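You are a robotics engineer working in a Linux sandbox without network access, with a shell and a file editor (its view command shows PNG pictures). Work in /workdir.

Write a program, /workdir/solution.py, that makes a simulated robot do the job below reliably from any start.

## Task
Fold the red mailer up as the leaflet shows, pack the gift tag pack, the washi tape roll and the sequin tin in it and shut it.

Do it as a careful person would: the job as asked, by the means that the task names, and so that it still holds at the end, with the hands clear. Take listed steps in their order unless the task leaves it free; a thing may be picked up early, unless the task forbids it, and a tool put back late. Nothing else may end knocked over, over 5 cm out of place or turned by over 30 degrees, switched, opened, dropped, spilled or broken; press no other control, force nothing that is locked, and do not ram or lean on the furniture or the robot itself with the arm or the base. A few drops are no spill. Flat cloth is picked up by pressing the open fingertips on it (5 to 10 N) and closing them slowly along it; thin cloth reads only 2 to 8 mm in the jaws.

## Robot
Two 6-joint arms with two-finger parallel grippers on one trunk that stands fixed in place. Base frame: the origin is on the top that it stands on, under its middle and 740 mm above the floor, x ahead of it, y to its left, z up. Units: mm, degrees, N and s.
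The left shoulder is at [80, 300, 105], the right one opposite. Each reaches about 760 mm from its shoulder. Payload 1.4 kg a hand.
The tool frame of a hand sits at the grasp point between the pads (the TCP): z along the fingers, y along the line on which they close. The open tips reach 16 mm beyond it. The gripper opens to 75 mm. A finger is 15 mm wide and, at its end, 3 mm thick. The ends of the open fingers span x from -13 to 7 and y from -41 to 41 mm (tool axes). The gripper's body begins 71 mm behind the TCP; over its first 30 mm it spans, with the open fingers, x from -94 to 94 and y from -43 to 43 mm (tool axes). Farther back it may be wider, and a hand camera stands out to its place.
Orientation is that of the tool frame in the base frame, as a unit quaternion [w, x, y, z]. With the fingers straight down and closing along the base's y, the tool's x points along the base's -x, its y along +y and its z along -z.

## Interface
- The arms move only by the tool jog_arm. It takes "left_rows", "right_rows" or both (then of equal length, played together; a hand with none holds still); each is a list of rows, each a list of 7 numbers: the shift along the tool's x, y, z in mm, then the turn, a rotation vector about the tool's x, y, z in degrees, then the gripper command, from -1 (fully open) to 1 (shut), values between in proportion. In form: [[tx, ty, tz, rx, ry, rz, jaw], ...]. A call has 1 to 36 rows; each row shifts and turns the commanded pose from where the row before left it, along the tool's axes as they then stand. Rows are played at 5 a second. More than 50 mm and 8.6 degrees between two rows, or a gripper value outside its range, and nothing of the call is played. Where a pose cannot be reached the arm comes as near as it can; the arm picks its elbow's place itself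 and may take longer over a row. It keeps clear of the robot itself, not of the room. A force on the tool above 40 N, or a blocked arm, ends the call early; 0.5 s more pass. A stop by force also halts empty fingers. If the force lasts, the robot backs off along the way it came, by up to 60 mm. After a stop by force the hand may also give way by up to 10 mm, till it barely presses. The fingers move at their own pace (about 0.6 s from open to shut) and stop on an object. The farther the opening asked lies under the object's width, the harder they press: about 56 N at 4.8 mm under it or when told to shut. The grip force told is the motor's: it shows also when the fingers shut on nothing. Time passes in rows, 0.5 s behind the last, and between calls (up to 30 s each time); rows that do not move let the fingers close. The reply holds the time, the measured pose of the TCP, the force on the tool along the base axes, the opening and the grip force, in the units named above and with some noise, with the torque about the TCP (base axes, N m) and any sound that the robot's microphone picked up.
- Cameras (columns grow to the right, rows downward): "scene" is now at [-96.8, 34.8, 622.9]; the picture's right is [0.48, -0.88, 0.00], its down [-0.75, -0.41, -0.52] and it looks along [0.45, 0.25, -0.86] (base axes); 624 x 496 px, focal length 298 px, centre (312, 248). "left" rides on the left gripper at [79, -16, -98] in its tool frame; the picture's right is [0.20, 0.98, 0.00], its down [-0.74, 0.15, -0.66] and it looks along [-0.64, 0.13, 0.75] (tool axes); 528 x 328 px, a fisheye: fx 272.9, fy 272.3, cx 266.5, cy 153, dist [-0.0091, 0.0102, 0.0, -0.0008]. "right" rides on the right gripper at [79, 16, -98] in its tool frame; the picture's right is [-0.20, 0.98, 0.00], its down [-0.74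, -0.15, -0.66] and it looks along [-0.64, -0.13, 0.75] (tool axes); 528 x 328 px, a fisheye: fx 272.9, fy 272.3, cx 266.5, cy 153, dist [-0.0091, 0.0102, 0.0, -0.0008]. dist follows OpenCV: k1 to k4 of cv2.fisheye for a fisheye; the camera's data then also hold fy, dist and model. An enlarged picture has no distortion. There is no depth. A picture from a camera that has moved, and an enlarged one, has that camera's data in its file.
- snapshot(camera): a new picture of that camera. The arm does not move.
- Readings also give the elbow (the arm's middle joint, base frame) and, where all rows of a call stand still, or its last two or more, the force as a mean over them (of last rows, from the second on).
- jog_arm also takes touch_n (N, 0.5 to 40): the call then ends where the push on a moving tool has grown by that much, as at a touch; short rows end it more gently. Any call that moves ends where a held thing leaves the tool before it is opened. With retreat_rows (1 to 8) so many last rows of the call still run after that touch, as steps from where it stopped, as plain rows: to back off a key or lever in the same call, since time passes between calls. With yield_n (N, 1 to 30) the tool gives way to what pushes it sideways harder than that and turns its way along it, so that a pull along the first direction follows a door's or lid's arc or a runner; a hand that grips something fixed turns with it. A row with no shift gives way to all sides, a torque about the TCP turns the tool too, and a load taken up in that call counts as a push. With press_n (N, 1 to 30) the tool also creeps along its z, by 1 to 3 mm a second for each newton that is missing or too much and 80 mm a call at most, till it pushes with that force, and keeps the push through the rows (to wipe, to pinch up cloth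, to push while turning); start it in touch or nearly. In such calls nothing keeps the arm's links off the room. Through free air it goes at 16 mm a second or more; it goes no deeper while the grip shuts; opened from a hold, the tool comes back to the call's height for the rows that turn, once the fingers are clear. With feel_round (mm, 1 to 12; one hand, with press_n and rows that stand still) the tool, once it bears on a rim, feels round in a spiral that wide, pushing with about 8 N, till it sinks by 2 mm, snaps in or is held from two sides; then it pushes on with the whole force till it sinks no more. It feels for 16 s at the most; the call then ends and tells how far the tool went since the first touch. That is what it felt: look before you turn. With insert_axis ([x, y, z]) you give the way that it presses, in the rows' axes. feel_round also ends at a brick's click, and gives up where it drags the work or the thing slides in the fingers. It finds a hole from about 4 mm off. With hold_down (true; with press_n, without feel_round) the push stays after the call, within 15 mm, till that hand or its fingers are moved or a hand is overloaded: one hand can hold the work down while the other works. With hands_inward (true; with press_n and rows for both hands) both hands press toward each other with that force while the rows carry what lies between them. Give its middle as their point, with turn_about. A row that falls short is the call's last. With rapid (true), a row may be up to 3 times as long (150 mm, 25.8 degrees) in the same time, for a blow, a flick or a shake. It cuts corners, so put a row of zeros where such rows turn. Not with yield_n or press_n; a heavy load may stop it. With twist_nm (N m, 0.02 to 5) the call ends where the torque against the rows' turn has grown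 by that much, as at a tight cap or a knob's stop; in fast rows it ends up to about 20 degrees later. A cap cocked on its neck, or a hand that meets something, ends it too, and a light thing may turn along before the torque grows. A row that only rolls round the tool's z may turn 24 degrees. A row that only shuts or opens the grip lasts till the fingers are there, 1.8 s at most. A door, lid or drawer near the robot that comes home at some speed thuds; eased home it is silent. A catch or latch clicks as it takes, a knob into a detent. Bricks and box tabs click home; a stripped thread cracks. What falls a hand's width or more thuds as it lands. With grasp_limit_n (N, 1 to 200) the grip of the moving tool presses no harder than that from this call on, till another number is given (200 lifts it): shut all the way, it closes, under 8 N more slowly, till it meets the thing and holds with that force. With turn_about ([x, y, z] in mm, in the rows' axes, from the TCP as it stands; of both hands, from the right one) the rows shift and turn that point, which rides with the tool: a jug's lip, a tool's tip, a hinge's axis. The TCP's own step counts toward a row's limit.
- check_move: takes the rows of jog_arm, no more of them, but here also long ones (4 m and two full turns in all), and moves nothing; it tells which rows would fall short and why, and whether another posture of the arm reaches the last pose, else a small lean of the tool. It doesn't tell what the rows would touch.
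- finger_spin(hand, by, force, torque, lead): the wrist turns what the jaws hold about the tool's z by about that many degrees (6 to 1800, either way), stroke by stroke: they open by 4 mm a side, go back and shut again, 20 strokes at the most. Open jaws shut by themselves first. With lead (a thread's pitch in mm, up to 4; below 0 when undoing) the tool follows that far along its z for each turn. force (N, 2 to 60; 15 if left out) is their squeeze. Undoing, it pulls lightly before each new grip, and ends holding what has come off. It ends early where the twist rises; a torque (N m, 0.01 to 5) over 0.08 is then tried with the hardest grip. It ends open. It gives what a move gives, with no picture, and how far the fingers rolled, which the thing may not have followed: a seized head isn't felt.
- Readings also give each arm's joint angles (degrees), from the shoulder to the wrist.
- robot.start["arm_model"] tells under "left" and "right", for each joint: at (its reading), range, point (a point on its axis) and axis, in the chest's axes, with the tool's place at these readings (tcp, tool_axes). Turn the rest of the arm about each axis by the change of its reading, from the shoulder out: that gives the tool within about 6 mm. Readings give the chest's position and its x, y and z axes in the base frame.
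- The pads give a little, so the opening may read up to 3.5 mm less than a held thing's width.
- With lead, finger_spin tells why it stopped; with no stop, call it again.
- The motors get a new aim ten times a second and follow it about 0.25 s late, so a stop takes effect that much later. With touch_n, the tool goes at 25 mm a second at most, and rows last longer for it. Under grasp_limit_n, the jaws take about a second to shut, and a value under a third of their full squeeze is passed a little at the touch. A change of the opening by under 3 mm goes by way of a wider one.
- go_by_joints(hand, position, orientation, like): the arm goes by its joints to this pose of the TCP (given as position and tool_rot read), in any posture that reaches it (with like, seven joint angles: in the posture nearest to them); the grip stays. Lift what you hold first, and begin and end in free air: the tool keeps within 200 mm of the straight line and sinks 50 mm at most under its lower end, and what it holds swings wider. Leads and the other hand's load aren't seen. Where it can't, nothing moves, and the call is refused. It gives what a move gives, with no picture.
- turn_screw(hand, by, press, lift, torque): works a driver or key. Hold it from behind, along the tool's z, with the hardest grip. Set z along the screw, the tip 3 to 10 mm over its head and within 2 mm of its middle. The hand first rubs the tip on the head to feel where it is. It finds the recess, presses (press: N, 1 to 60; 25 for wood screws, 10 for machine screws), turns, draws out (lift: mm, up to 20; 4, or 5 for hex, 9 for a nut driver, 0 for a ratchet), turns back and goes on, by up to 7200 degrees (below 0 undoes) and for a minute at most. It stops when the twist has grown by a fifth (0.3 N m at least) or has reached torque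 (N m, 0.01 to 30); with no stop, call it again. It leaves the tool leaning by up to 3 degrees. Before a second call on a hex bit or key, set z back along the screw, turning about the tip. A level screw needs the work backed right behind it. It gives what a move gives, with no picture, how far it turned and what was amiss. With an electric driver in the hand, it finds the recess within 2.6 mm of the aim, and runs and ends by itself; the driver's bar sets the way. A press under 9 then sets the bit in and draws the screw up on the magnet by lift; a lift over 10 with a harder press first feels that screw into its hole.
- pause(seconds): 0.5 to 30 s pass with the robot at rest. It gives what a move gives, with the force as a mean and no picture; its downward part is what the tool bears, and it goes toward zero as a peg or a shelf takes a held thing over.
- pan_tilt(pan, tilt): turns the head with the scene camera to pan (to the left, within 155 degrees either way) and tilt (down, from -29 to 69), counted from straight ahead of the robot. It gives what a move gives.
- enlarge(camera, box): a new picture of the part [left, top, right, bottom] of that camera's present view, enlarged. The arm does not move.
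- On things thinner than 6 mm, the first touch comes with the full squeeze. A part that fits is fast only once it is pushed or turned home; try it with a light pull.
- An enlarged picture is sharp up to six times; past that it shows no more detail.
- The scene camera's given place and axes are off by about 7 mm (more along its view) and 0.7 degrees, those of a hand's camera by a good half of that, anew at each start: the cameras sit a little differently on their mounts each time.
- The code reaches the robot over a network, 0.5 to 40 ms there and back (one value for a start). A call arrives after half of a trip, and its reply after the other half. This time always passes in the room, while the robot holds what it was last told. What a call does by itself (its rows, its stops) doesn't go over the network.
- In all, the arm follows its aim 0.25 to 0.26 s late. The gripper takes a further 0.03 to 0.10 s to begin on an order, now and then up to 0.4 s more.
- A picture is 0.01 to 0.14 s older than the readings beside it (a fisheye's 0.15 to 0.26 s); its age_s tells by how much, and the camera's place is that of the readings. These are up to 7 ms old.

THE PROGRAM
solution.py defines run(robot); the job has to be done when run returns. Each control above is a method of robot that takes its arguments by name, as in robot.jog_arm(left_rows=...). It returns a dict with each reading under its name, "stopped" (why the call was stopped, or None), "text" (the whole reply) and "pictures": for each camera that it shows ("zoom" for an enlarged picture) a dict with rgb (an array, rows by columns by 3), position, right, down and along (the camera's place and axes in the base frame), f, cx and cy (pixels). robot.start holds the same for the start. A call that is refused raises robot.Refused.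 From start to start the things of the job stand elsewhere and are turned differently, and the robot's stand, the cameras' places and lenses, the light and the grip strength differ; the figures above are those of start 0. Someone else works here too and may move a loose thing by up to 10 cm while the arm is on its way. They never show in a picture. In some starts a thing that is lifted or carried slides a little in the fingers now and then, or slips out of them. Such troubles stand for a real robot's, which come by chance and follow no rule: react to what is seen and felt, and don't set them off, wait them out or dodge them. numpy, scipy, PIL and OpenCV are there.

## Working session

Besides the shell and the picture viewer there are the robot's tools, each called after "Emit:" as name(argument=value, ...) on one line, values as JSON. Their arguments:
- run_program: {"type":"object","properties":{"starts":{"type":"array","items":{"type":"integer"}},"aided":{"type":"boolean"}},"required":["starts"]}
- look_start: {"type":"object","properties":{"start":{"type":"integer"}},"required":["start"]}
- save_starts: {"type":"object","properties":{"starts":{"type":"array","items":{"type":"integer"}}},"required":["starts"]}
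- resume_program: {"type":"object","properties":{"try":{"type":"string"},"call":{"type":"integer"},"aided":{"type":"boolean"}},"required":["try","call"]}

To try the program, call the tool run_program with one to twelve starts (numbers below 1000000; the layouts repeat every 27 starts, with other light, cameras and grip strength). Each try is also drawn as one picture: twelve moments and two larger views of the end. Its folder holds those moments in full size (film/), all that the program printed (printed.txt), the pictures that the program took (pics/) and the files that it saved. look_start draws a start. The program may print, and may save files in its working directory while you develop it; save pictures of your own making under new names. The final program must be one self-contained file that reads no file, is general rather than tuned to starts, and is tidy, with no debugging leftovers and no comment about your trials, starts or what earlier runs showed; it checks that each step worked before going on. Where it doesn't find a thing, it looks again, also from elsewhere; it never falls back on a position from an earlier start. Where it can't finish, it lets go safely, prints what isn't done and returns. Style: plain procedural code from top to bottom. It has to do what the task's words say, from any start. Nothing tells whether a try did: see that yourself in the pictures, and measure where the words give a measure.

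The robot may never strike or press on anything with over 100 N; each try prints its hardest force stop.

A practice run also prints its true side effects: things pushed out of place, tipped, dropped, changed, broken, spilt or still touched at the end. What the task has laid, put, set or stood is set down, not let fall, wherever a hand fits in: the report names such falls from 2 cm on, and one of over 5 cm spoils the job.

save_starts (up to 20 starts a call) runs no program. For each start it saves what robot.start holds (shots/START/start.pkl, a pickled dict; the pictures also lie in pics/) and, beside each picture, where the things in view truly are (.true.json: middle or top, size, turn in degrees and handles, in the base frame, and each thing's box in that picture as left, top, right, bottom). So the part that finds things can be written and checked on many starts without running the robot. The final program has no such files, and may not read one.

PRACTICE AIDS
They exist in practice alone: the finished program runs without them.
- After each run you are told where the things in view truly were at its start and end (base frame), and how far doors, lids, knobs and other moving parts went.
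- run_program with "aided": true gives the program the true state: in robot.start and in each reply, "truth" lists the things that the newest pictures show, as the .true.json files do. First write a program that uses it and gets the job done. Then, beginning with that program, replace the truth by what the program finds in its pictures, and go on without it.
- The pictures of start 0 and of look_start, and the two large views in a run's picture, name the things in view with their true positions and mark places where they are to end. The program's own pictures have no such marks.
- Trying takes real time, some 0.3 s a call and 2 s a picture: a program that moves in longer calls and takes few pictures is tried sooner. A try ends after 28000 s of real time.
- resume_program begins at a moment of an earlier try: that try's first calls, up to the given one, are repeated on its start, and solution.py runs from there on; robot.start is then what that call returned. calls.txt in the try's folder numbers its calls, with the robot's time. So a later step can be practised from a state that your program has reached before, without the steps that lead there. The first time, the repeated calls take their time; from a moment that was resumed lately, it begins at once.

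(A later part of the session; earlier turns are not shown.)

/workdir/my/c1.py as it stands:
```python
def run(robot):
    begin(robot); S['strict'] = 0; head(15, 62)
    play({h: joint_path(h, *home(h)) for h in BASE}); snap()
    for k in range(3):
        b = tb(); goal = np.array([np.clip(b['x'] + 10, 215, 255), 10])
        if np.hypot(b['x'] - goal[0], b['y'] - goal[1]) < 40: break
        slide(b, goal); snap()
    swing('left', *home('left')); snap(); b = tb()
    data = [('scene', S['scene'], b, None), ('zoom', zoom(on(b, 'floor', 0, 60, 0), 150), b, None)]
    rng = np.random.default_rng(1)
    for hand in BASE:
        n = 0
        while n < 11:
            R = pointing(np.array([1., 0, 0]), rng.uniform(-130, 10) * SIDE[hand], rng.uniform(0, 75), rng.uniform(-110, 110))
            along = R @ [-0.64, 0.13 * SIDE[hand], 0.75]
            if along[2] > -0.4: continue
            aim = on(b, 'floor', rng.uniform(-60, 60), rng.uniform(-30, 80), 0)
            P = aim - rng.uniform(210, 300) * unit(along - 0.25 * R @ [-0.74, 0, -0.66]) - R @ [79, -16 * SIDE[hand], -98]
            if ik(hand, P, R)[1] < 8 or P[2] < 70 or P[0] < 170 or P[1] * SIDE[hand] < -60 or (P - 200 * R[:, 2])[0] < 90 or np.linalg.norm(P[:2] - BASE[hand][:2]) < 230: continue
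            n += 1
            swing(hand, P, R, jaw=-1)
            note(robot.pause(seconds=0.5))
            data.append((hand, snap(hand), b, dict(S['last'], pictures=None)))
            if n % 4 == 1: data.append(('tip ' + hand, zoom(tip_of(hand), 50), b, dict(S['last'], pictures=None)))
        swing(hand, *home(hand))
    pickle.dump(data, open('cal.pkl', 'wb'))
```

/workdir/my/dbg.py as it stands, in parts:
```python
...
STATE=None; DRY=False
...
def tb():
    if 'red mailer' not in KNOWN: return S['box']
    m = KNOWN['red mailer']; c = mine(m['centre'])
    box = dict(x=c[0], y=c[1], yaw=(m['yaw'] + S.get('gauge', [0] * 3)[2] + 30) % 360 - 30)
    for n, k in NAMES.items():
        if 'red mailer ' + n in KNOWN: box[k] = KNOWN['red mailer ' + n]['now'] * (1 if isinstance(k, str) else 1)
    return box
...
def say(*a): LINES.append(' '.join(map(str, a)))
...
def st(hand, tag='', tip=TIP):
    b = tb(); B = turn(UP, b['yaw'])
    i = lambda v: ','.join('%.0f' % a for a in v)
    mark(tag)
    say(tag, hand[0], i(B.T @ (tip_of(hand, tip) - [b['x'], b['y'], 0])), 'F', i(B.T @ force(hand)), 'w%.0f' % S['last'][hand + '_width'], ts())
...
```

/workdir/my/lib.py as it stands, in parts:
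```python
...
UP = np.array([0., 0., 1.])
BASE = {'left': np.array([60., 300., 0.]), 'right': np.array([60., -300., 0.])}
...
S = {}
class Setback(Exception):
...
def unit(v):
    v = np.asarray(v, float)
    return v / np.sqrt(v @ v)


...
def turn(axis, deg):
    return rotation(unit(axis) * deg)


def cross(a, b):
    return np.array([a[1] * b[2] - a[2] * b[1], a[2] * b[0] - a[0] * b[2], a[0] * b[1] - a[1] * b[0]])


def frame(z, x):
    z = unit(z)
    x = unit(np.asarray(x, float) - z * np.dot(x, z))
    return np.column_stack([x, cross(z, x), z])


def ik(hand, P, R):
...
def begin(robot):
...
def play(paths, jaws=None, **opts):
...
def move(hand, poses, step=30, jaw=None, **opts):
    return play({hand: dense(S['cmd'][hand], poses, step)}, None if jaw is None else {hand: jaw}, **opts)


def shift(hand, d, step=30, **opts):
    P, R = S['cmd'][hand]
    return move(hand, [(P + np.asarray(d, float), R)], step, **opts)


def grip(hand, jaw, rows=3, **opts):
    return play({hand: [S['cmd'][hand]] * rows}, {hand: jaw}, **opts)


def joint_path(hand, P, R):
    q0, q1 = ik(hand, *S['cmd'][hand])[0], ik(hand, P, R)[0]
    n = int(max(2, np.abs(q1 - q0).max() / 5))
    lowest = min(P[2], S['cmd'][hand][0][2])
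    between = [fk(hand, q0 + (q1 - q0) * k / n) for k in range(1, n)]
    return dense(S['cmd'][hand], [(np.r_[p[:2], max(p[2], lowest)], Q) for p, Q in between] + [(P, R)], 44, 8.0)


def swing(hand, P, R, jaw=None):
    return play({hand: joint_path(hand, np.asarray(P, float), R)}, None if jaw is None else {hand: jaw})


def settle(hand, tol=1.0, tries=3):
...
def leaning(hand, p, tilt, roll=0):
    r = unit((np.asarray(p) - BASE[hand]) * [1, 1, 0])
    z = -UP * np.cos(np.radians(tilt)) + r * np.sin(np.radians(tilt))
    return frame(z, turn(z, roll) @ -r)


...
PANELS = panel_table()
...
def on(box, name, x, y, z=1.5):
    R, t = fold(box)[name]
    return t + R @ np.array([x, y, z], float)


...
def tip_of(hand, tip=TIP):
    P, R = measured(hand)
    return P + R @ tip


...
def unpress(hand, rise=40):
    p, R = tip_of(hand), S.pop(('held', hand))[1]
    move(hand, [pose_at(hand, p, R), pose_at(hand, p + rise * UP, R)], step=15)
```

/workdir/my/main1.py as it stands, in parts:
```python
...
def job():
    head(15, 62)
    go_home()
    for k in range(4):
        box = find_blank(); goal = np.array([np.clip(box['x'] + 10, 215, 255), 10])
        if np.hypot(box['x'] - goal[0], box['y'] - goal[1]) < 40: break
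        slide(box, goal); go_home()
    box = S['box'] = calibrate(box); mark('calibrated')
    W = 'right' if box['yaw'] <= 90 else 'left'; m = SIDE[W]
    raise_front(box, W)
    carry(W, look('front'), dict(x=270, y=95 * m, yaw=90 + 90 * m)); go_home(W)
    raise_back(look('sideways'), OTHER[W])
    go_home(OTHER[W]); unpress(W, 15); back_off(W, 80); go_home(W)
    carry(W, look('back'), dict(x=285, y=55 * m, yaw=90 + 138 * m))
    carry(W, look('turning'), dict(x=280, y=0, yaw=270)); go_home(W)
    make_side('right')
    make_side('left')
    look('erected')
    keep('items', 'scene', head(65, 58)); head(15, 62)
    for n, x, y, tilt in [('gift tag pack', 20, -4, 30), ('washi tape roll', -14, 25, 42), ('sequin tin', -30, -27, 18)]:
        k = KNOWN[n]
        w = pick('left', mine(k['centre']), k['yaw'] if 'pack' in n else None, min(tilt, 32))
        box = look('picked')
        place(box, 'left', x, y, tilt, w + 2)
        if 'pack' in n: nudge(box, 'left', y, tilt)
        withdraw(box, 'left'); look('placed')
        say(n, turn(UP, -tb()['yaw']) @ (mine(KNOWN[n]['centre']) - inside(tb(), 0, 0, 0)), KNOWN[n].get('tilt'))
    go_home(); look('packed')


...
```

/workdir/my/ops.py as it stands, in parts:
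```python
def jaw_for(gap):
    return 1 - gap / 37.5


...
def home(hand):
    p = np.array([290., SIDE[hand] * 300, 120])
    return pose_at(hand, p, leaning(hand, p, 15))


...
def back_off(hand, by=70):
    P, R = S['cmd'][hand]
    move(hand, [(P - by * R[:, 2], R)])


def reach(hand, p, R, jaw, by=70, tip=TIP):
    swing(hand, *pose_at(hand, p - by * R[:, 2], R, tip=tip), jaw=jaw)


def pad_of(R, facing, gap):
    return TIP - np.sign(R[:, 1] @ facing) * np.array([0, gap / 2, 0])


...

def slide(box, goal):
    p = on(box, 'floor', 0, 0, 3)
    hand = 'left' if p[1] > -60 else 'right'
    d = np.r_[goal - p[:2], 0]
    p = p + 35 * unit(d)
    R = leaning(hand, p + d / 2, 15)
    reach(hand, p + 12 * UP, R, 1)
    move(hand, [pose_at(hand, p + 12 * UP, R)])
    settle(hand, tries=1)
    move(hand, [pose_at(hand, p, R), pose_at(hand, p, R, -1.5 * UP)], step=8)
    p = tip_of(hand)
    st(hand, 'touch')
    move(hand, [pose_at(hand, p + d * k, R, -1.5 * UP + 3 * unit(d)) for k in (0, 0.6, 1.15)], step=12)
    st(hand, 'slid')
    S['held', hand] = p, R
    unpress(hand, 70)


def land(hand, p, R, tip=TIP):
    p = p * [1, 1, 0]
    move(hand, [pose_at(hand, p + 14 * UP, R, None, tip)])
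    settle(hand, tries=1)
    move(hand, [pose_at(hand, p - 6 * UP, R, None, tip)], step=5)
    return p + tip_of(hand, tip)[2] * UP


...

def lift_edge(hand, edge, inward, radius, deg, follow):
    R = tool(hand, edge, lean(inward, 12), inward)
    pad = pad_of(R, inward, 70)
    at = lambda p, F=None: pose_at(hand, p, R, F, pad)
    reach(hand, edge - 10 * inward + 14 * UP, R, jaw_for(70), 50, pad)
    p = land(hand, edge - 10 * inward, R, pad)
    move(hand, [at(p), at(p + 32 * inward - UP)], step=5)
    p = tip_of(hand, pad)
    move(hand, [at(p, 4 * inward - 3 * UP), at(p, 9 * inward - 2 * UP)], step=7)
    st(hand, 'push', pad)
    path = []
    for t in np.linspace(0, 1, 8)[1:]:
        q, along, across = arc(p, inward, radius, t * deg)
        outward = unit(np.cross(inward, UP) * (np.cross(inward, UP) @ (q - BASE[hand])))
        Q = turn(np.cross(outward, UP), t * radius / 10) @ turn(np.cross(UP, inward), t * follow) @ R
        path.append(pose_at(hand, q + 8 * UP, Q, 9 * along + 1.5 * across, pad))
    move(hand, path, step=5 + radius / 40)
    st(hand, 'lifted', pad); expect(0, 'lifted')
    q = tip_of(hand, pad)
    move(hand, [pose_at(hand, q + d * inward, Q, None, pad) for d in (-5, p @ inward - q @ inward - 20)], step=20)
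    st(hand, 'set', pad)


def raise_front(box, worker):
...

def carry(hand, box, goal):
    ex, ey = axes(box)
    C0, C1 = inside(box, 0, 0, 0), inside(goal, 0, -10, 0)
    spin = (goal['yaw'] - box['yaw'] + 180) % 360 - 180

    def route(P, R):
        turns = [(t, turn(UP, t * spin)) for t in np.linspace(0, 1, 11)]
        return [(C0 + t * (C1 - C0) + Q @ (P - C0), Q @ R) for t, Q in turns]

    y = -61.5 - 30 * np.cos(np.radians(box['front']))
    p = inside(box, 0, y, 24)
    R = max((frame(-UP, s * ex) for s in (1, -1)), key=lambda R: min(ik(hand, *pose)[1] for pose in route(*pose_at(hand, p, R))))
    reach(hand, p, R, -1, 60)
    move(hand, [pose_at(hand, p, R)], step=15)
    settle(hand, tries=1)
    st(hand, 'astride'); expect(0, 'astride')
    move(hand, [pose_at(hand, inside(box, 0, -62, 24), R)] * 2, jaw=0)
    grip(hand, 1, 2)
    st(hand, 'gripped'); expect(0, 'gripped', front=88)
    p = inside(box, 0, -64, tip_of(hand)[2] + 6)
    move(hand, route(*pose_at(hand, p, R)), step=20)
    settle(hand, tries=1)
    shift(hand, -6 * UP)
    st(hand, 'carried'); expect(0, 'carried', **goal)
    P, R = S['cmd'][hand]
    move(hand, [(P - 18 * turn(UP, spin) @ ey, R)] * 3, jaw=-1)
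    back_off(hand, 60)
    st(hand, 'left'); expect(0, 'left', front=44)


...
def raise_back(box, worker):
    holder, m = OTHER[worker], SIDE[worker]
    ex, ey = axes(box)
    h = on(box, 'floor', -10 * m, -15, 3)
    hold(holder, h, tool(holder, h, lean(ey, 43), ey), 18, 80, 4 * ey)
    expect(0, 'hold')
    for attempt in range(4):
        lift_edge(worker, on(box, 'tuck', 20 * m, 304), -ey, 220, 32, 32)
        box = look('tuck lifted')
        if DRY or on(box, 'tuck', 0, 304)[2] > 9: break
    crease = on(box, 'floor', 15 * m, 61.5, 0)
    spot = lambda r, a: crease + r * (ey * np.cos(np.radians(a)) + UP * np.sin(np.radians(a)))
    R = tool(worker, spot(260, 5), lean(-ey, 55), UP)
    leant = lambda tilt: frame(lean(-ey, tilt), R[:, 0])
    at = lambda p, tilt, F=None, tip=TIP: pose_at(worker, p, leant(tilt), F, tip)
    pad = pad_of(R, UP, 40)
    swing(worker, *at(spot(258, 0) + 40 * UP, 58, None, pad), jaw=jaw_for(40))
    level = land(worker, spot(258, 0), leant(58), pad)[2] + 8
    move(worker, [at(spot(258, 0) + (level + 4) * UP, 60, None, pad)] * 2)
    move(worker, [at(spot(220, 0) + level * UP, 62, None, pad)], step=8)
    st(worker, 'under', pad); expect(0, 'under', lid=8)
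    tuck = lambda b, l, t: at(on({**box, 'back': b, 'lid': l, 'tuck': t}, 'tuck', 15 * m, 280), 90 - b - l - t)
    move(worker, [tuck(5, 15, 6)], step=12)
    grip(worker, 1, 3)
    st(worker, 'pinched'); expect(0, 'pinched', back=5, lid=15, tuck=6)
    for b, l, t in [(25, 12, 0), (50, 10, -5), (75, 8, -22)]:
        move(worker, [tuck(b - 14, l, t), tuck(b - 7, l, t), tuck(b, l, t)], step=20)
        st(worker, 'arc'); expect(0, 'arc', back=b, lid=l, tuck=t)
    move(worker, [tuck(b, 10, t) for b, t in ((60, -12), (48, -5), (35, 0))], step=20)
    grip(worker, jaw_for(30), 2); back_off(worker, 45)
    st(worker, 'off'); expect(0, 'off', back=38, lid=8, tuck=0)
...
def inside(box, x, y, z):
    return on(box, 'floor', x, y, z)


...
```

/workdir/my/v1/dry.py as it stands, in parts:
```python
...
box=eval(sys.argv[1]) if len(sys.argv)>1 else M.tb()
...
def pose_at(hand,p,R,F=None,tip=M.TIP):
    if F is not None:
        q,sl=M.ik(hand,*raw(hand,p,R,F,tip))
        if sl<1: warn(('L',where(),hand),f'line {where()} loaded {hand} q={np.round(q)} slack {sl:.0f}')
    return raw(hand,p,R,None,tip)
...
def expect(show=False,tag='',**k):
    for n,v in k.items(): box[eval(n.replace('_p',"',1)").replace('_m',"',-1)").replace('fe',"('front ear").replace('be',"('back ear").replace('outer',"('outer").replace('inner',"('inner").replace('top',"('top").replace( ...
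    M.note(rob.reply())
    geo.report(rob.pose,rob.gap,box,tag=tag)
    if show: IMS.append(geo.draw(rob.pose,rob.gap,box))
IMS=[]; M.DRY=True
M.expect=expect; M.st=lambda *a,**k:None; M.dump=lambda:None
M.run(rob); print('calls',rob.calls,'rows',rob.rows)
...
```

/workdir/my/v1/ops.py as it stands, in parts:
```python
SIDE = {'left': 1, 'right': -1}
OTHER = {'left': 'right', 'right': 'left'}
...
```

Emit:
run_program(starts=[1,2,4,11], aided=true)

```text
start 1: the program ran to its end; ended at 146 s after 92 calls; force stops 1, the hardest at 40 N; side effects: parcel is still touched; picture: runs/064_start1/film.png
truly, at the start (base frame, mm): red mailer middle [278.0, 143.0, 2.0], turned 99.0 degrees; gift tag pack middle [236.0, 537.0, 14.0], turned -76.0 degrees; red mailer inside top [274.0, 142.0, 3.0], turned 99.0 degrees; washi tape roll middle [147.0, 520.0, 14.0], turned -79.0 degrees; sequin tin middle [59.0, 502.0, 14.0], turned -79.0 degrees; red mailer right front ear middle [350.0, 279.0, 2.0], turned to -0.0 degrees (shut 90.0, open 0.0); red mailer front wall middle [371.0, 158.0, 2.0], turned to 0.0 degrees (shut 90.0, open 0.0); red mailer right outer wall middle [257.0, 272.0, 2.0], turned to 0.0 degrees (shut 90.0, open 0.0); red mailer right wall top middle [251.0, 308.0, 2.0], turned to 0.0 degrees (shut 90.0, open 0.0); red mailer right inner wall middle [246.0, 343.0, 2.0], turned to 0.0 degrees (shut 90.0, open 0.0); red mailer right back ear middle [167.0, 249.0, 2.0], turned to 0.0 degrees (shut 90.0, open 0.0); red mailer left inner wall middle [311.0, -56.0, 2.0], turned to 0.0 degrees (shut 90.0, open 0.0); red mailer left front ear middle [389.0, 37.0, 2.0], turned to -0.0 degrees (shut 90.0, open 0.0); red mailer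 back wall middle [185.0, 128.0, 2.0], turned to -0.0 degrees (shut 90.0, open 0.0); red mailer left wall top middle [305.0, -22.0, 2.0], turned to 0.0 degrees (shut 90.0, open 0.0); red mailer left outer wall middle [299.0, 14.0, 2.0], turned to 0.0 degrees (shut 90.0, open 0.0)
truly, at the end (base frame, mm): red mailer middle [272.0, 24.0, 2.0], turned 88.0 degrees; gift tag pack middle [236.0, 537.0, 14.0], turned -76.0 degrees; red mailer inside top [268.0, 24.0, 3.0], turned 88.0 degrees; washi tape roll middle [147.0, 520.0, 14.0], turned -79.0 degrees; sequin tin middle [59.0, 502.0, 14.0], turned -79.0 degrees; red mailer right front ear middle [368.0, 143.0, 2.0], turned to 0.1 degrees (shut 90.0, open 0.0); red mailer back wall middle [178.0, 26.0, 2.0], turned to 0.0 degrees (shut 90.0, open 0.0); red mailer right outer wall middle [276.0, 155.0, 2.0], turned to 0.0 degrees (shut 90.0, open 0.0); red mailer right wall top middle [277.0, 190.0, 2.0], turned to -0.0 degrees (shut 90.0, open 0.0); red mailer left outer wall middle [268.0, -107.0, 2.0], turned to 0.6 degrees (shut 90.0, open 0.0); red mailer front wall middle [365.0, 21.0, 2.0], turned to 0.1 degrees (shut 90.0, open 0.0); red mailer right inner wall middle [278.0, 226.0, 2.0], turned to 0.0 degrees (shut 90.0, open 0.0); red mailer left back ear middle [176.0, -96.0, 2.0], turned to 0.0 degrees (shut 90.0, open 0.0); red mailer left wall top middle [267.0, -143.0, 2.0], turned to 0.0 degrees (shut 90.0, open 0.0); red mailer left front ear middle [361.0, -101.0, 2.0], turned to 0.1 degrees (shut 90.0, open 0.0); red mailer right back ear middle [183.0, 149.0, 2.0], turned to 0.0 degrees (shut 90.0, open 0.0)
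truly, parts that move: red mailer right front ear turns from 90 (shut) to 0 (open) degrees: -0 at the start, -0 to 0.1 on the way, 0.1 at the end; red mailer front wall turns from 90 (shut) to 0 (open) degrees: 0 at the start, 0 to 0.1 on the way, 0.1 at the end; red mailer right outer wall turns from 90 (shut) to 0 (open) degrees: 0 at the start, 0 to 0 on the way, 0 at the end; red mailer right wall top turns from 90 (shut) to 0 (open) degrees: 0 at the start, 0 to 0 on the way, -0 at the end; red mailer right inner wall turns from 90 (shut) to 0 (open) degrees: 0 at the start, 0 to 0 on the way, 0 at the end; red mailer right back ear turns from 90 (shut) to 0 (open) degrees: 0 at the start, 0 to 0 on the way, 0 at the end; red mailer left inner wall turns from 90 (shut) to 0 (open) degrees: 0 at the start, 0 to 0 on the way, 0 at the end; red mailer left front ear turns from 90 (shut) to 0 (open) degrees: -0 at the start, -0 to 0.1 on the way, 0.1 at the end
SETBACK stopped in row 6 (right hand): the force on the tool passed its limit at 40 N (the readings are from after the stop); the commanded pose is now the measured one

start 2: the program ran to its end; ended at 299 s after 180 calls; force stops 1, the hardest at 40 N; side effects: parcel front is still touched; picture: runs/064_start2/film.png
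truly, at the start (base frame, mm): red mailer middle [231.0, 154.0, 2.0], turned 89.0 degrees; gift tag pack middle [265.0, 661.0, 14.0], turned -44.0 degrees; red mailer inside top [227.0, 154.0, 3.0], turned 89.0 degrees; washi tape roll middle [199.0, 600.0, 14.0], turned -47.0 degrees; sequin tin middle [133.0, 538.0, 14.0], turned -47.0 degrees; red mailer right front ear middle [325.0, 275.0, 2.0], turned to -0.0 degrees (shut 90.0, open 0.0); red mailer front wall middle [325.0, 153.0, 2.0], turned to 0.0 degrees (shut 90.0, open 0.0); red mailer right outer wall middle [233.0, 285.0, 2.0], turned to 0.0 degrees (shut 90.0, open 0.0); red mailer right wall top middle [233.0, 320.0, 2.0], turned to 0.0 degrees (shut 90.0, open 0.0); red mailer right inner wall middle [234.0, 356.0, 2.0], turned to 0.0 degrees (shut 90.0, open 0.0); red mailer right back ear middle [140.0, 277.0, 2.0], turned to 0.0 degrees (shut 90.0, open 0.0); red mailer left front ear middle [323.0, 30.0, 2.0], turned to -0.0 degrees (shut 90.0, open 0.0); red mailer back wall middle [137.0, 155.0, 2.0], turned to -0.0 degrees (shut 90.0, open 0.0); red mailer left inner wall middle [229.0, -49.0, 2.0], turned to 0.0 degrees (shut 90.0, open 0.0); red mailer left outer wall middle [230.0, 23.0, 2.0], turned to 0.0 degrees (shut 90.0, open 0.0); red mailer left wall top middle [230.0, -13.0, 2.0], turned to 0.0 degrees (shut 90.0, open 0.0)
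truly, at the end (base frame, mm): red mailer middle [266.0, -63.0, 2.0], turned 2.0 degrees; gift tag pack middle [265.0, 661.0, 14.0], turned -44.0 degrees; red mailer inside top [266.0, -59.0, 3.0], turned 2.0 degrees; red mailer front wall middle [268.0, -126.0, 34.0], turned to 87.1 degrees (shut 90.0, open 0.0); red mailer left front ear middle [151.0, -112.0, 34.0], turned to 38.6 degrees (shut 90.0, open 0.0); red mailer right front ear middle [390.0, -122.0, 33.0], turned to 0.0 degrees (shut 90.0, open 0.0); red mailer back wall middle [264.0, 6.0, 33.0], turned to 77.2 degrees (shut 90.0, open 0.0); red mailer left outer wall middle [135.0, -66.0, 2.0], turned to 0.1 degrees (shut 90.0, open 0.0); red mailer right outer wall middle [397.0, -59.0, 2.0], turned to 0.4 degrees (shut 90.0, open 0.0); red mailer lid middle [263.0, 17.0, 125.0], turned to 9.7 degrees (shut 90.0, open 0.0); red mailer left back ear middle [141.0, 3.0, 32.0], turned to -0.9 degrees (shut 90.0, open 0.0); red mailer left wall top middle [99.0, -68.0, 2.0], turned to -0.0 degrees (shut 90.0, open 0.0); red mailer right back ear middle [386.0, 10.0, 32.0], turned to -0.9 degrees (shut 90.0, open 0.0); red mailer right wall top middle [432.0, -58.0, 2.0], turned to -0.1 degrees (shut 90.0, open 0.0); red mailer left lid wing middle [152.0, 13.0, 126.0], turned to 0.6 degrees (shut 90.0, open 0.0); red mailer right lid wing middle [375.0, 20.0, 126.0], turned to 0.7 degrees (shut 90.0, open 0.0)
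truly, parts that move: red mailer right front ear turns from 90 (shut) to 0 (open) degrees: -0 at the start, -0 to 0.1 on the way, 0 at the end; red mailer front wall turns from 90 (shut) to 0 (open) degrees: 0 at the start, 0 to 89.2 on the way, 87.1 at the end; red mailer right outer wall turns from 90 (shut) to 0 (open) degrees: 0 at the start, 0 to 1.2 on the way, 0.4 at the end; red mailer right wall top turns from 90 (shut) to 0 (open) degrees: 0 at the start, -0.1 to 0.1 on the way, -0.1 at the end; red mailer right inner wall turns from 90 (shut) to 0 (open) degrees: 0 at the start, -0.1 to 0 on the way, -0.1 at the end; red mailer right back ear turns from 90 (shut) to 0 (open) degrees: 0 at the start, -10 to 1.4 on the way, -0.9 at the end; red mailer left front ear turns from 90 (shut) to 0 (open) degrees: -0 at the start, -0 to 78 on the way, 38.6 at the end; red mailer back wall turns from 90 (shut) to 0 (open) degrees: -0 at the start, -0 to 139.7 on the way, 77.2 at the end
SETBACK stopped in row 1 (right hand): the force on the tool passed its limit at 40 N (the readings are from after the stop); the commanded pose is now the measured one

start 4: the program ran to its end; ended at 147 s after 89 calls; force stops 1, the hardest at 40 N; side effects: parcel is still touched; picture: runs/064_start4/film.png
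truly, at the start (base frame, mm): red mailer middle [290.0, 143.0, 2.0], turned 64.0 degrees; gift tag pack middle [172.0, 461.0, 14.0], turned -135.0 degrees; red mailer inside top [286.0, 144.0, 3.0], turned 64.0 degrees; washi tape roll middle [112.0, 528.0, 14.0], turned -138.0 degrees; sequin tin middle [52.0, 595.0, 14.0], turned -138.0 degrees; red mailer right inner wall middle [377.0, 325.0, 2.0], turned to 0.0 degrees (shut 90.0, open 0.0); red mailer right wall top middle [361.0, 293.0, 2.0], turned to 0.0 degrees (shut 90.0, open 0.0); red mailer right outer wall middle [346.0, 261.0, 2.0], turned to 0.0 degrees (shut 90.0, open 0.0); red mailer right front ear middle [426.0, 213.0, 2.0], turned to -0.0 degrees (shut 90.0, open 0.0); red mailer right back ear middle [259.0, 293.0, 2.0], turned to 0.0 degrees (shut 90.0, open 0.0); red mailer front wall middle [374.0, 102.0, 2.0], turned to 0.0 degrees (shut 90.0, open 0.0); red mailer back wall middle [205.0, 183.0, 2.0], turned to -0.0 degrees (shut 90.0, open 0.0); red mailer right lid wing middle [169.0, 324.0, 2.0], turned to 0.0 degrees (shut 90.0, open 0.0); red mailer lid middle [121.0, 223.0, 2.0], turned to -0.0 degrees (shut 90.0, open 0.0); red mailer left front ear middle [321.0, -8.0, 2.0], turned to -0.0 degrees (shut 90.0, open 0.0); red mailer left outer wall middle [233.0, 24.0, 2.0], turned to 0.0 degrees (shut 90.0, open 0.0)
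truly, at the end (base frame, mm): red mailer middle [284.0, 54.0, 2.0], turned 68.0 degrees; red mailer inside top [281.0, 56.0, 3.0], turned 68.0 degrees; washi tape roll middle [112.0, 528.0, 14.0], turned -138.0 degrees; sequin tin middle [52.0, 595.0, 14.0], turned -138.0 degrees; red mailer left front ear middle [324.0, -94.0, 2.0], turned to 0.1 degrees (shut 90.0, open 0.0); red mailer back wall middle [197.0, 90.0, 2.0], turned to 0.0 degrees (shut 90.0, open 0.0); red mailer left wall top middle [222.0, -100.0, 2.0], turned to -0.0 degrees (shut 90.0, open 0.0); red mailer left outer wall middle [235.0, -67.0, 2.0], turned to 0.1 degrees (shut 90.0, open 0.0); red mailer left inner wall middle [208.0, -133.0, 2.0], turned to 0.0 degrees (shut 90.0, open 0.0); red mailer right outer wall middle [333.0, 176.0, 2.0], turned to 0.1 degrees (shut 90.0, open 0.0); red mailer front wall middle [371.0, 19.0, 2.0], turned to 0.1 degrees (shut 90.0, open 0.0); red mailer right back ear middle [244.0, 203.0, 2.0], turned to 0.3 degrees (shut 90.0, open 0.0); red mailer right wall top middle [347.0, 209.0, 2.0], turned to -0.0 degrees (shut 90.0, open 0.0); red mailer right front ear middle [416.0, 133.0, 2.0], turned to 0.1 degrees (shut 90.0, open 0.0); red mailer left back ear middle [152.0, -24.0, 2.0], turned to 0.0 degrees (shut 90.0, open 0.0); red mailer lid middle [111.0, 124.0, 2.0], turned to -0.0 degrees (shut 90.0, open 0.0)
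truly, parts that move: red mailer right inner wall turns from 90 (shut) to 0 (open) degrees: 0 at the start, 0 to 0 on the way, 0 at the end; red mailer right wall top turns from 90 (shut) to 0 (open) degrees: 0 at the start, 0 to 0 on the way, -0 at the end; red mailer right outer wall turns from 90 (shut) to 0 (open) degrees: 0 at the start, 0 to 0.5 on the way, 0.1 at the end; red mailer right front ear turns from 90 (shut) to 0 (open) degrees: -0 at the start, -0 to 0.1 on the way, 0.1 at the end; red mailer right back ear turns from 90 (shut) to 0 (open) degrees: 0 at the start, 0 to 0.3 on the way, 0.3 at the end; red mailer front wall turns from 90 (shut) to 0 (open) degrees: 0 at the start, 0 to 0.1 on the way, 0.1 at the end; red mailer back wall turns from 90 (shut) to 0 (open) degrees: -0 at the start, -0 to -0 on the way, 0 at the end; red mailer right lid wing turns from 90 (shut) to 0 (open) degrees: 0 at the start, 0 to 0.1 on the way, 0.1 at the end
SETBACK stopped in row 15 (left hand): the force on the tool passed its limit at 40 N (the readings are from after the stop); the commanded pose is now the measured one

start 11: the program ran to its end; ended at 150 s after 89 calls; force stops 1, the hardest at 40 N; side effects: parcel is still touched; picture: runs/064_start11/film.png
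truly, at the start (base frame, mm): red mailer middle [241.0, 203.0, 2.0], turned 123.0 degrees; gift tag pack middle [106.0, 645.0, 14.0], turned -24.0 degrees; red mailer inside top [238.0, 201.0, 3.0], turned 123.0 degrees; washi tape roll middle [65.0, 565.0, 14.0], turned -27.0 degrees; sequin tin middle [24.0, 485.0, 14.0], turned -27.0 degrees; red mailer front wall middle [320.0, 254.0, 2.0], turned to 0.0 degrees (shut 90.0, open 0.0); red mailer left front ear middle [386.0, 150.0, 2.0], turned to -0.0 degrees (shut 90.0, open 0.0); red mailer right front ear middle [253.0, 356.0, 2.0], turned to -0.0 degrees (shut 90.0, open 0.0); red mailer left outer wall middle [312.0, 93.0, 2.0], turned to 0.0 degrees (shut 90.0, open 0.0); red mailer right outer wall middle [171.0, 313.0, 2.0], turned to 0.0 degrees (shut 90.0, open 0.0); red mailer left wall top middle [332.0, 63.0, 2.0], turned to 0.0 degrees (shut 90.0, open 0.0); red mailer right wall top middle [151.0, 343.0, 2.0], turned to 0.0 degrees (shut 90.0, open 0.0); red mailer left inner wall middle [351.0, 33.0, 2.0], turned to 0.0 degrees (shut 90.0, open 0.0); red mailer back wall middle [162.0, 152.0, 2.0], turned to -0.0 degrees (shut 90.0, open 0.0); red mailer right inner wall middle [132.0, 373.0, 2.0], turned to 0.0 degrees (shut 90.0, open 0.0); red mailer left back ear middle [230.0, 50.0, 2.0], turned to 0.0 degrees (shut 90.0, open 0.0)
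truly, at the end (base frame, mm): red mailer middle [271.0, 23.0, 2.0], turned 92.0 degrees; gift tag pack middle [106.0, 645.0, 14.0], turned -24.0 degrees; red mailer inside top [267.0, 23.0, 3.0], turned 92.0 degrees; washi tape roll middle [65.0, 565.0, 14.0], turned -27.0 degrees; sequin tin middle [24.0, 485.0, 14.0], turned -27.0 degrees; red mailer right front ear middle [358.0, 149.0, 2.0], turned to 0.4 degrees (shut 90.0, open 0.0); red mailer back wall middle [177.0, 19.0, 2.0], turned to -0.0 degrees (shut 90.0, open 0.0); red mailer right wall top middle [264.0, 190.0, 2.0], turned to 0.0 degrees (shut 90.0, open 0.0); red mailer right outer wall middle [265.0, 154.0, 2.0], turned to 0.1 degrees (shut 90.0, open 0.0); red mailer left outer wall middle [276.0, -108.0, 2.0], turned to 0.1 degrees (shut 90.0, open 0.0); red mailer right inner wall middle [262.0, 225.0, 2.0], turned to 0.0 degrees (shut 90.0, open 0.0); red mailer front wall middle [364.0, 27.0, 2.0], turned to 0.1 degrees (shut 90.0, open 0.0); red mailer left back ear middle [183.0, -103.0, 2.0], turned to 0.2 degrees (shut 90.0, open 0.0); red mailer left wall top middle [278.0, -144.0, 2.0], turned to 0.0 degrees (shut 90.0, open 0.0); red mailer left front ear middle [368.0, -95.0, 2.0], turned to 0.0 degrees (shut 90.0, open 0.0); red mailer right back ear middle [173.0, 142.0, 2.0], turned to 0.2 degrees (shut 90.0, open 0.0)
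truly, parts that move: red mailer front wall turns from 90 (shut) to 0 (open) degrees: 0 at the start, 0 to 0.1 on the way, 0.1 at the end; red mailer left front ear turns from 90 (shut) to 0 (open) degrees: -0 at the start, -0 to -0 on the way, 0 at the end; red mailer right front ear turns from 90 (shut) to 0 (open) degrees: -0 at the start, -0 to 0.7 on the way, 0.4 at the end; red mailer left outer wall turns from 90 (shut) to 0 (open) degrees: 0 at the start, 0 to 0.1 on the way, 0.1 at the end; red mailer right outer wall turns from 90 (shut) to 0 (open) degrees: 0 at the start, 0 to 0.1 on the way, 0.1 at the end; red mailer left wall top turns from 90 (shut) to 0 (open) degrees: 0 at the start, 0 to 0 on the way, 0 at the end; red mailer right wall top turns from 90 (shut) to 0 (open) degrees: 0 at the start, 0 to 0 on the way, 0 at the end; red mailer left inner wall turns from 90 (shut) to 0 (open) degrees: 0 at the start, 0 to 0 on the way, 0 at the end
SETBACK stopped in row 18 (right hand): the force on the tool passed its limit at 40 N (the readings are from after the stop); the commanded pose is now the measured one
```

```bash
cd /workdir; for s in 1 4 11; do grep -v "^{" runs/064_start$s/lines.txt | cut -c1-130 | tail -12; echo; done;  grep -v "^{" runs/064_start2/lines.txt | cut -c1-130; grep "^{" runs/064_start*/lines.txt | cut -c1-400
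```

```text
blank (271,104,97)  1.02 0.29 true (278,106,96) 
touch l -36,17,5 F 2,-0,6 w0 (278,106,96) 
slid l -104,36,5 F 3,1,0 w0 (276,53,92) 
blank (270,50,93)  0.96 0.29 true (276,53,92) 
touch l -37,21,5 F -0,1,5 w0 (276,53,92) 
slid l -65,34,6 F 3,-1,-0 w0 (270,27,91) 
blank (264,15,91)  0.94 0.27 true (270,27,91) 
calibrated [7, 7] 79
hold r -31,11,4 F 0,0,19 w0 (275,29,91) 
push l 148,-90,4 F 9,-1,6 w70 (275,29,91) 
STOP stopped in row 6 (right hand): the force on the tool passed its limit at 40 N (the readings are from after the stop); the com
LOOK setback (276,25,88) 

blank (280,66,59)  1.00 0.96 true (281,67,59) 
touch l -38,-2,6 F -1,-1,9 w0 (281,67,59) 
slid l -78,-6,6 F 3,4,2 w0 (271,35,57) 
blank (270,33,57)  1.00 0.92 true (271,34,57) 
calibrated [7, 7] 73
hold l 25,20,1 F 0,-0,19 w0 (267,38,57) 
push r -146,-91,3 F -7,-2,3 w71 (268,39,57) 
lifted r -86,-89,36 F -3,1,-1 w70 (270,41,59) 
set r -181,-80,31 F 3,-0,1 w70 (270,41,59) 
down r -174,-103,4 F -4,1,7 w50 (270,41,59) 
STOP stopped in row 15 (left hand): the force on the tool passed its limit at 40 N (the readings are from after the stop); the com
LOOK setback (279,59,68) 

blank (261,91,113)  0.97 0.22 true (259,95,113) 
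touch l -36,16,9 F -0,0,10 w0 (259,95,113) 
slid l -87,39,11 F 3,-0,1 w0 (260,49,109) 
blank (264,35,109)  0.96 0.23 true (260,49,109) 
calibrated [7, 6] 74
hold r -22,21,3 F -0,1,18 w0 (238,44,109) 
push l 148,-93,2 F 6,0,4 w71 (238,44,109) 
lifted l 93,-101,34 F 3,2,-0 w70 (240,42,107) 
set l 177,-94,29 F -2,-2,0 w70 (240,42,107) 
down l 174,-105,4 F 4,-0,5 w50 (240,42,107) 
STOP stopped in row 18 (right hand): the force on the tool passed its limit at 40 N (the readings are from after the stop); the co
LOOK setback (249,18,92) 

blank (237,164,89)  0.99 0.21 true (231,154,89) 
touch l -27,-8,5 F -0,-1,4 w0 (231,154,89) 
slid l -180,-25,6 F 3,2,-0 w0 (240,111,86) 
blank (246,121,86)  0.98 0.21 true (240,111,86) 
touch l -24,-9,5 F 1,-1,7 w0 (240,111,86) 
slid l -120,-25,5 F 3,2,0 w0 (250,63,82) 
blank (257,78,81)  0.97 0.22 true (250,63,82) 
touch l -20,-8,5 F -1,-1,4 w0 (250,63,82) 
slid l -92,-18,6 F 3,1,-0 w0 (251,42,80) 
blank (258,57,80)  0.97 0.23 true (251,42,80) 
touch l -18,-7,5 F 0,-1,6 w0 (251,42,80) 
slid l -78,-15,5 F 4,2,-0 w0 (251,32,79) 
calibrated [7, 7] 54
STOP None ["row 6 (row 6: the arm would meet the robot's body; short by 8.0 mm and 2.0 degrees)"]
hold l 26,16,3 F 1,1,18 w0 (253,30,79) 
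push r -148,-92,3 F -6,-1,4 w71 (253,30,79) 
lifted r -135,-92,39 F -8,1,3 w71 (254,31,80) fe-39
set r -180,-87,32 F 3,-2,1 w70 (254,31,80) fe-15
down r -172,-104,4 F -5,0,6 w50 (254,31,80) fe-15
under r -92,-102,5 F -8,1,2 w50 (257,33,81) F6 fe-28
rise r -91,-101,8 F -4,-2,-4 w51 (257,33,81) F8 fe-31
rise r -94,-93,20 F -5,-4,-4 w51 (257,33,81) F28 fe-46
rise r -98,-81,31 F -3,-9,-2 w51 (257,33,81) F50 fe-70
rise r -101,-61,37 F -8,-6,4 w51 (257,33,81) F76 fe-78
free r -153,-112,106 F -0,1,-1 w50 (257,33,82) F36 fe-39
LOOK front (257,33,82) F36 fe-39
UNREACH right 13 14 (array([ 51.6,  48.9,  40.9,  90.2,  -0. , -30.3]), np.float64(-2.1661120405091623))
STOP None ['row 14 (row 14: joint 4 at its end (1 is at the shoulder); short by 10.0 mm and 2.0 degrees)']
astride r -1,-85,27 F -3,1,-0 w75 (257,33,82) F36 fe-39
gripped r 0,-63,42 F 1,-0,7 w3 (252,35,82) F89 fe-39
carried r 2,-63,45 F 1,1,2 w3 (269,-105,-0) F88 fe-39
left r -2,-99,96 F -2,-2,-1 w75 (269,-92,-0) F48 fe-39
LOOK sideways (269,-92,-0) F48 fe-39
hold r -8,-34,3 F 1,-7,22 w0 (266,-72,3) F36 fe-39
push l 43,249,7 F 1,-0,1 w70 (266,-72,3) F36 fe-39
lifted l 42,197,112 F -2,3,-2 w70 (266,-72,3) F36 fe-39
set l 46,300,106 F 0,-2,0 w70 (266,-72,3) F36 fe-39
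LOOK tuck lifted (266,-72,3) F36 fe-39
push l 19,300,3 F 1,7,3 w71 (266,-71,3) F36 fe-39
lifted l 18,261,120 F -1,9,2 w71 (266,-71,3) F36 B6 L30 T6 fe-39
set l 23,322,118 F 0,-2,1 w70 (266,-71,3) F36 L6 fe-39
LOOK tuck lifted (266,-71,3) F36 L6 fe-39
under l 27,282,7 F 2,2,-1 w40 (266,-71,3) F36 L6 fe-39
pinched l 15,268,56 F 1,1,0 w2 (266,-71,3) F36 B3 L15 T8 fe-39
arc l 13,243,111 F 1,1,-3 w2 (266,-70,3) F36 B15 L22 fe-39
arc l 17,188,171 F -3,3,-4 w2 (265,-69,4) F36 B35 L26 T-4 fe-39
arc l 15,122,206 F -2,5,-2 w2 (265,-68,4) F36 B59 L23 T-18 fe-39
off l 15,251,174 F -2,-1,-2 w30 (266,-67,3) F36 B21 L10 T-3 fe-39
low l 43,123,26 F 1,21,9 w0 (268,-72,2) F35 B20 L31 T-3 w+5 fe-39
over l 28,97,40 F -0,4,-2 w0 (268,-73,2) F35 B48 L11 T-3 fe-39
over l 20,84,41 F 1,3,-4 w0 (268,-73,2) F35 B61 L11 T-3 fe-39
over l 13,70,32 F 1,7,-3 w0 (268,-73,2) F35 B76 L11 T-3 fe-39
over l 12,51,31 F -4,8,2 w0 (268,-73,2) F35 B114 L11 T-3 fe-39
over l 12,42,25 F -2,11,5 w0 (268,-73,2) F35 B135 L7 T-5 fe-39
over l 11,40,23 F -1,15,11 w0 (268,-73,2) F35 B138 T-6 be+-7 fe-39 be--7
10s l 11,40,23 F -1,12,12 w0 (268,-73,2) F35 B140 T-6 be+-10 fe-39 be--10
free l 17,183,62 F -1,-0,-0 w0 (268,-72,2) F35 B82 L10 T-6 fe-39
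LOOK back (267,-71,2) F38 B82 L10 T-6 fe-39
astride r -1,-85,22 F -0,1,0 w75 (267,-71,2) F38 B82 L10 T-6 fe-39
STOP stopped in row 1 (right hand): the force on the tool passed its limit at 40 N (the readings are from after the stop); the com
LOOK setback (267,-64,2) F87 B77 L10 T-6 fe-39
runs/064_start1/lines.txt:{'scene': array([-0.7, -7.2, 25.2,  0.1, -0.3, -0.2]), 'left': array([ 0.3, -0.1,  0.3, -1. ,  1.9,  0.5,  1.7, -6.4,  0.8,  0. , -1.1, -0.5, -5.7, -0.7,  4.8,  0.1,  0.6, -0.1]), 'right': array([ 1.3, -0.3,  0.2, -4.4, -1.6, -2.5, -5.1,  4.7,  3.6,  0.2, -0.7, -0.5, -6. , -1.4,  2.7, -0. , -0.1,  0.2])}
runs/064_start11/lines.txt:{'scene': array([-5.4, 16.5, 10.6, -0.4, -0.3,  0.2]), 'left': array([-0.6, -0.1,  0.6,  3.2, -1. ,  0.8, -0. , -1.7, -0.5,  0.1, -0.7, -0.2, -2.7, -1.9, -1.6,  0.2,  0. ,  0. ]), 'right': array([-0.2, -0.2,  1. ,  4.7, -0.5, -1.5,  3.2,  0.7, -3.1, -0.5, -1.1, -0.1,  5.5,  0.6, -7.7, -0.6, -0.2,  0.2])}
runs/064_start2/lines.txt:{'scene': array([10.8,  5.4, 13. , -0.4,  0.1, -0. ]), 'left': array([ 0.3, -0.2,  0.2, -0.9, -0.9, -5. ,  1.1,  0.7,  1.5,  0.2, -0.8, -0.5,  2.9,  1. , -7.8,  0.2, -0.3, -0.2]), 'right': array([-0.1, -0.5,  0.5, -1.5, -0.5, -0.6, -1. ,  2.3,  1.3, -0.1, -0.6, -0.3,  0.3,  2.8,  5. ,  0.4, -0.1,  0.3])}
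runs/064_start4/lines.txt:{'scene': array([-4.8,  3.6, -1.2,  0.1, -0.1, -0.7]), 'left': array([ 0.4, -0.4,  0.1,  2.7,  1.2,  1.9,  4.8, -2.2, -1. , -0. , -0.4, -0.4, -4.5,  7.3,  6.5, -0.2,  0.3, -0. ]), 'right': array([ 0.8, -0. ,  0. , -1.8,  0.5,  0.1, -2.9,  1. ,  1. , -0. , -0.8, -0.1, -1.3, -2.3,  7.5, -0. , -0.1, -0.1])}
```

```bash
cd /workdir; python3 - <<'EOF'
s=open('/workdir/my/ops.py').read()
a=s.index('def slide('); b=s.index('def land(')
s=s[:a]+'''def slide(box, goal):
    p = inside(box, 0, 0, 3)
    hand = 'left' if p[1] > -60 else 'right'
    d = np.r_[goal - p[:2], 0]
    d *= min(1.7, 190 / np.linalg.norm(d))
    R = max((leaning(hand, p + d / 2, tilt) for tilt in (0, 8, 15)), key=lambda R: min(3, *(ik(hand, *pose_at(hand, q, R))[1] for q in (p + 50 * UP, p + d + 40 * UP))))
    reach(hand, p + 20 * UP, R, 1, 30)
    p = land(hand, p, R)
    st(hand, 'touch')
    move(hand, [pose_at(hand, p + d * k, R, -4 * UP + 4 * unit(d)) for k in (0, 0.5, 1)], step=12)
    st(hand, 'slid')
    S['held', hand] = p, R
    unpress(hand, 50)


'''+s[b:]
a=s.index('def lift_edge('); b=s.index('def carry(')
s=s[:a]+'''def flip(hand, box, flap, x, deg):
    _, hinge, d, outline = PANELS[flap]
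    edge = on({**box, flap: 0}, flap, x, d[1] * (outline @ d).max(), 0) * [1, 1, 0]
    inward = -turn(UP, box['yaw']) @ d
    tipped = lambda a, R: turn(cross(UP, inward), a) @ R
    anchor_at = edge + 74 * inward + 3 * UP

    def slack(R):
        return min(ik(hand, *pose_at(hand, anchor_at + h * UP, tipped(a, R), None, pad_of(R, -inward, 74)))[1] for a, h in [(-7, 30), (-7, 0), (deg / 2, 40), (deg, 0)])

    choices = [(turn(inward, aside) @ frame(-UP, s * cross(UP, inward)), abs(aside)) for aside in (0, 6, -6, 12, -12, 18, -18) for s in (1, -1)]
    R = max(choices, key=lambda c: min(slack(c[0]), 4) - c[1] / 100 + slack(c[0]) / 1000)[0]
    say('flip slack', slack(R), R[:, 2])
    pusher, anchor = pad_of(R, inward, 74), pad_of(R, -inward, 74)
    swing(hand, *pose_at(hand, edge - 9 * inward + 35 * UP, tipped(-7, R), None, pusher), jaw=jaw_for(74))
    p = land(hand, edge - 9 * inward, tipped(-7, R), pusher)
    move(hand, [pose_at(hand, p + k * inward, tipped(-7, R), -3 * UP + 1.5 * inward, pusher) for k in (0, 18)], step=5)
    st(hand, 'abut', pusher); expect(0, 'abut')
    p = tip_of(hand, pusher) + 74 * inward + 3 * UP
    at = lambda a, n: pose_at(hand, p, tipped(a, R), -n * UP, anchor)
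    move(hand, [at(-4, 6), at(-4, 20)], step=6)
    st(hand, 'anchored', anchor); st(hand, '', pusher)
    r = grip(hand, 1, 4, grasp_limit_n=7)
    st(hand, 'squeezed', anchor); say(r[hand + '_finger_force'])
    for group in np.array_split(np.arange(0, deg + 1, 5), 3):
        move(hand, [at(a, 20) for a in group], step=8)
        st(hand, 'flip', anchor); expect(0, 'flip', **{flap: group[-1] + 4})
    move(hand, [at(0.45 * deg, 20), at(0.4 * deg, 4)], step=10)
    grip(hand, -1, 2, grasp_limit_n=200)
    move(hand, [pose_at(hand, p + 12 * UP - 4 * inward, tipped(0.4 * deg, R), None, anchor), pose_at(hand, p + 45 * UP, tipped(0.4 * deg, R), None, anchor)], step=12)
    st(hand, 'flipped', anchor); expect(0, 'flipped', **{flap: deg / 2})


def pinch_front(hand, box, x, R):
    angle = np.radians(box['front'])
    edge_y, edge_z = -61.5 - 64 * np.cos(angle), 1.5 + 64 * np.sin(angle)
    depth = min(26, edge_z - 7)
    p = inside(box, x, max(edge_y + 27, -88), edge_z - depth)
    reach(hand, p, R, -1, depth + 25)
    move(hand, [pose_at(hand, p + 12 * UP, R)])
    settle(hand, tries=1)
    move(hand, [pose_at(hand, p, R)], step=10)
    st(hand, 'astride'); expect(0, 'astride')
    grip(hand, 1, 5, grasp_limit_n=16)
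    st(hand, 'closing')
    move(hand, [pose_at(hand, inside(box, x, -68, 66 - depth), R)], step=5)
    grip(hand, 1, 3, grasp_limit_n=200)
    st(hand, 'gripped'); expect(0, 'gripped', front=88)


'''+s[b:]
a=s.index("    y = -61.5 - 30 * np.cos(np.radians(box['front']))"); b=s.index("    move(hand, route(*pose_at(hand, p, R)), step=20)")
s=s[:a]+'''    p = inside(box, 0, -80, 50)
    choices = [(turn(ey, aside) @ frame(-UP, s * ex), abs(aside)) for aside in (0, 10, -10, 20, -20) for s in (1, -1)]
    slack = lambda R: min(ik(hand, *pose)[1] for pose in route(*pose_at(hand, p, R)))
    R = max(choices, key=lambda c: min(slack(c[0]), 6) - c[1] / 100 + slack(c[0]) / 1000)[0]
    pinch_front(hand, box, 24 * np.sign(ex @ (BASE[hand] - C0)), R)
    p = tip_of(hand)
    p = p + (-64 - (p - C0) @ ey) * ey + 4 * UP
'''+s[b:]
s=s.replace("    shift(hand, -6 * UP)\n    st(hand, 'carried')","    shift(hand, -4 * UP)\n    st(hand, 'carried')")
s=s.replace("""    back_off(hand, 60)
    st(hand, 'left');""","""    back_off(hand, 40)
    st(hand, 'left');""")
a=s.index("    for attempt in range(4):\n        lift_edge"); b=s.index("    crease = on(box, 'floor', 15 * m, 61.5, 0)")
s=s[:a]+"    box = look('holding')\n"+s[b:]
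s=s.replace("""    move(worker, [at(spot(220, 0) + level * UP, 62, None, pad)], step=8)""","""    move(worker, [at(spot(222, 0) + level * UP, 62, None, pad)], step=8)""")
s=s.replace("    level = land(worker, spot(258, 0), leant(58), pad)[2] + 8\n    move(worker, [at(spot(258, 0) + (level + 4) * UP, 60, None, pad)] * 2)","    level = 7\n    move(worker, [at(spot(258, 0) + (level + 2) * UP, 60, None, pad)])\n    settle(worker, tries=1)")
s=s.replace("""    tuck = lambda b, l, t: at(on({**box, 'back': b, 'lid': l, 'tuck': t}, 'tuck', 15 * m, 280), 90 - b - l - t)
    move(worker, [tuck(5, 15, 6)], step=12)""","""    tuck = lambda b, l, t: at(on({**box, 'back': b, 'lid': l, 'tuck': t}, 'tuck', 15 * m, 280), 90 - b - l - t)
    move(worker, [tuck(4, 8, 14)], step=12)""")
open('/workdir/my/ops.py','w').write(s)
s=open('/workdir/my/main1.py').read()
s=s.replace("""    raise_front(box, W)
""","""    for k in range(3):
        try:
            flip(OTHER[W], box, 'front', -30 * m, 55)
        except Setback:
            grip(OTHER[W], -1, grasp_limit_n=200); shift(OTHER[W], 50 * UP)
        go_home(); box = look('flipped')
        if box['front'] > 18: break
    else: raise Setback('flip')
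""").replace("carry(W, look('front'),","carry(W, box,")
s=s.replace("""    raise_back(look('sideways'), OTHER[W])
""","""    box = look('sideways')
    for k in range(3):
        try:
            flip(OTHER[W], box, 'tuck', -25 * m, 40)
        except Setback:
            grip(OTHER[W], -1, grasp_limit_n=200); shift(OTHER[W], 50 * UP)
        go_home(); box = look('flipped')
        if box['tuck'] > 11: break
    else: raise Setback('flip')
    raise_back(box, OTHER[W])
""").replace("slide(box, goal); go_home()","slide(box, goal); go_home()")
open('/workdir/my/main1.py','w').write(s)
s=open('/workdir/my/dry.py').read()
s=s.replace("M.expect=expect;","M.snap=lambda c:None; M.look=lambda *a,**k:M.tb(); M.keep=lambda *a,**k:None; M.say=print; M.mine=lambda p:np.array(p,float); M.true_pose=M.motor_pose=lambda h,P,R:(P,R)\nif M.STATE: M.STATE[0].pop('gauge',0)\nM.expect=expect;")
open('/workdir/my/dry.py','w').write(s)
EOF
cat > my/e22.py <<'EOF'
def go_home(*hands):
    play({h: joint_path(h, *home(h)) for h in hands or BASE})
def look(t): return tb()
def run(robot):
    begin(robot); box=tb()
    W = 'right' if box['yaw'] <= 90 else 'left'; m = SIDE[W]
    flip(OTHER[W], box, 'front', -30 * m, 55); go_home()
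    carry(W, tb(), dict(x=270, y=95 * m, yaw=90 + 90 * m)); go_home(W)
    flip(OTHER[W], tb(), 'tuck', -25 * m, 40); go_home()
    raise_back(tb(), OTHER[W])
    go_home(OTHER[W]); unpress(W, 15); back_off(W, 80); go_home(W)
    carry(W, tb(), dict(x=285, y=55 * m, yaw=90 + 138 * m))
    carry(W, tb(), dict(x=280, y=0, yaw=270)); go_home(W)
EOF
python3 my/state.py 064_start11
```

```text
9 touch; 10 slid; 18 touch; 19 slid; 70 calibrated; 75 hold; 81 push; 82 lifted; 83 set; 87 down; 89 setback; 
```

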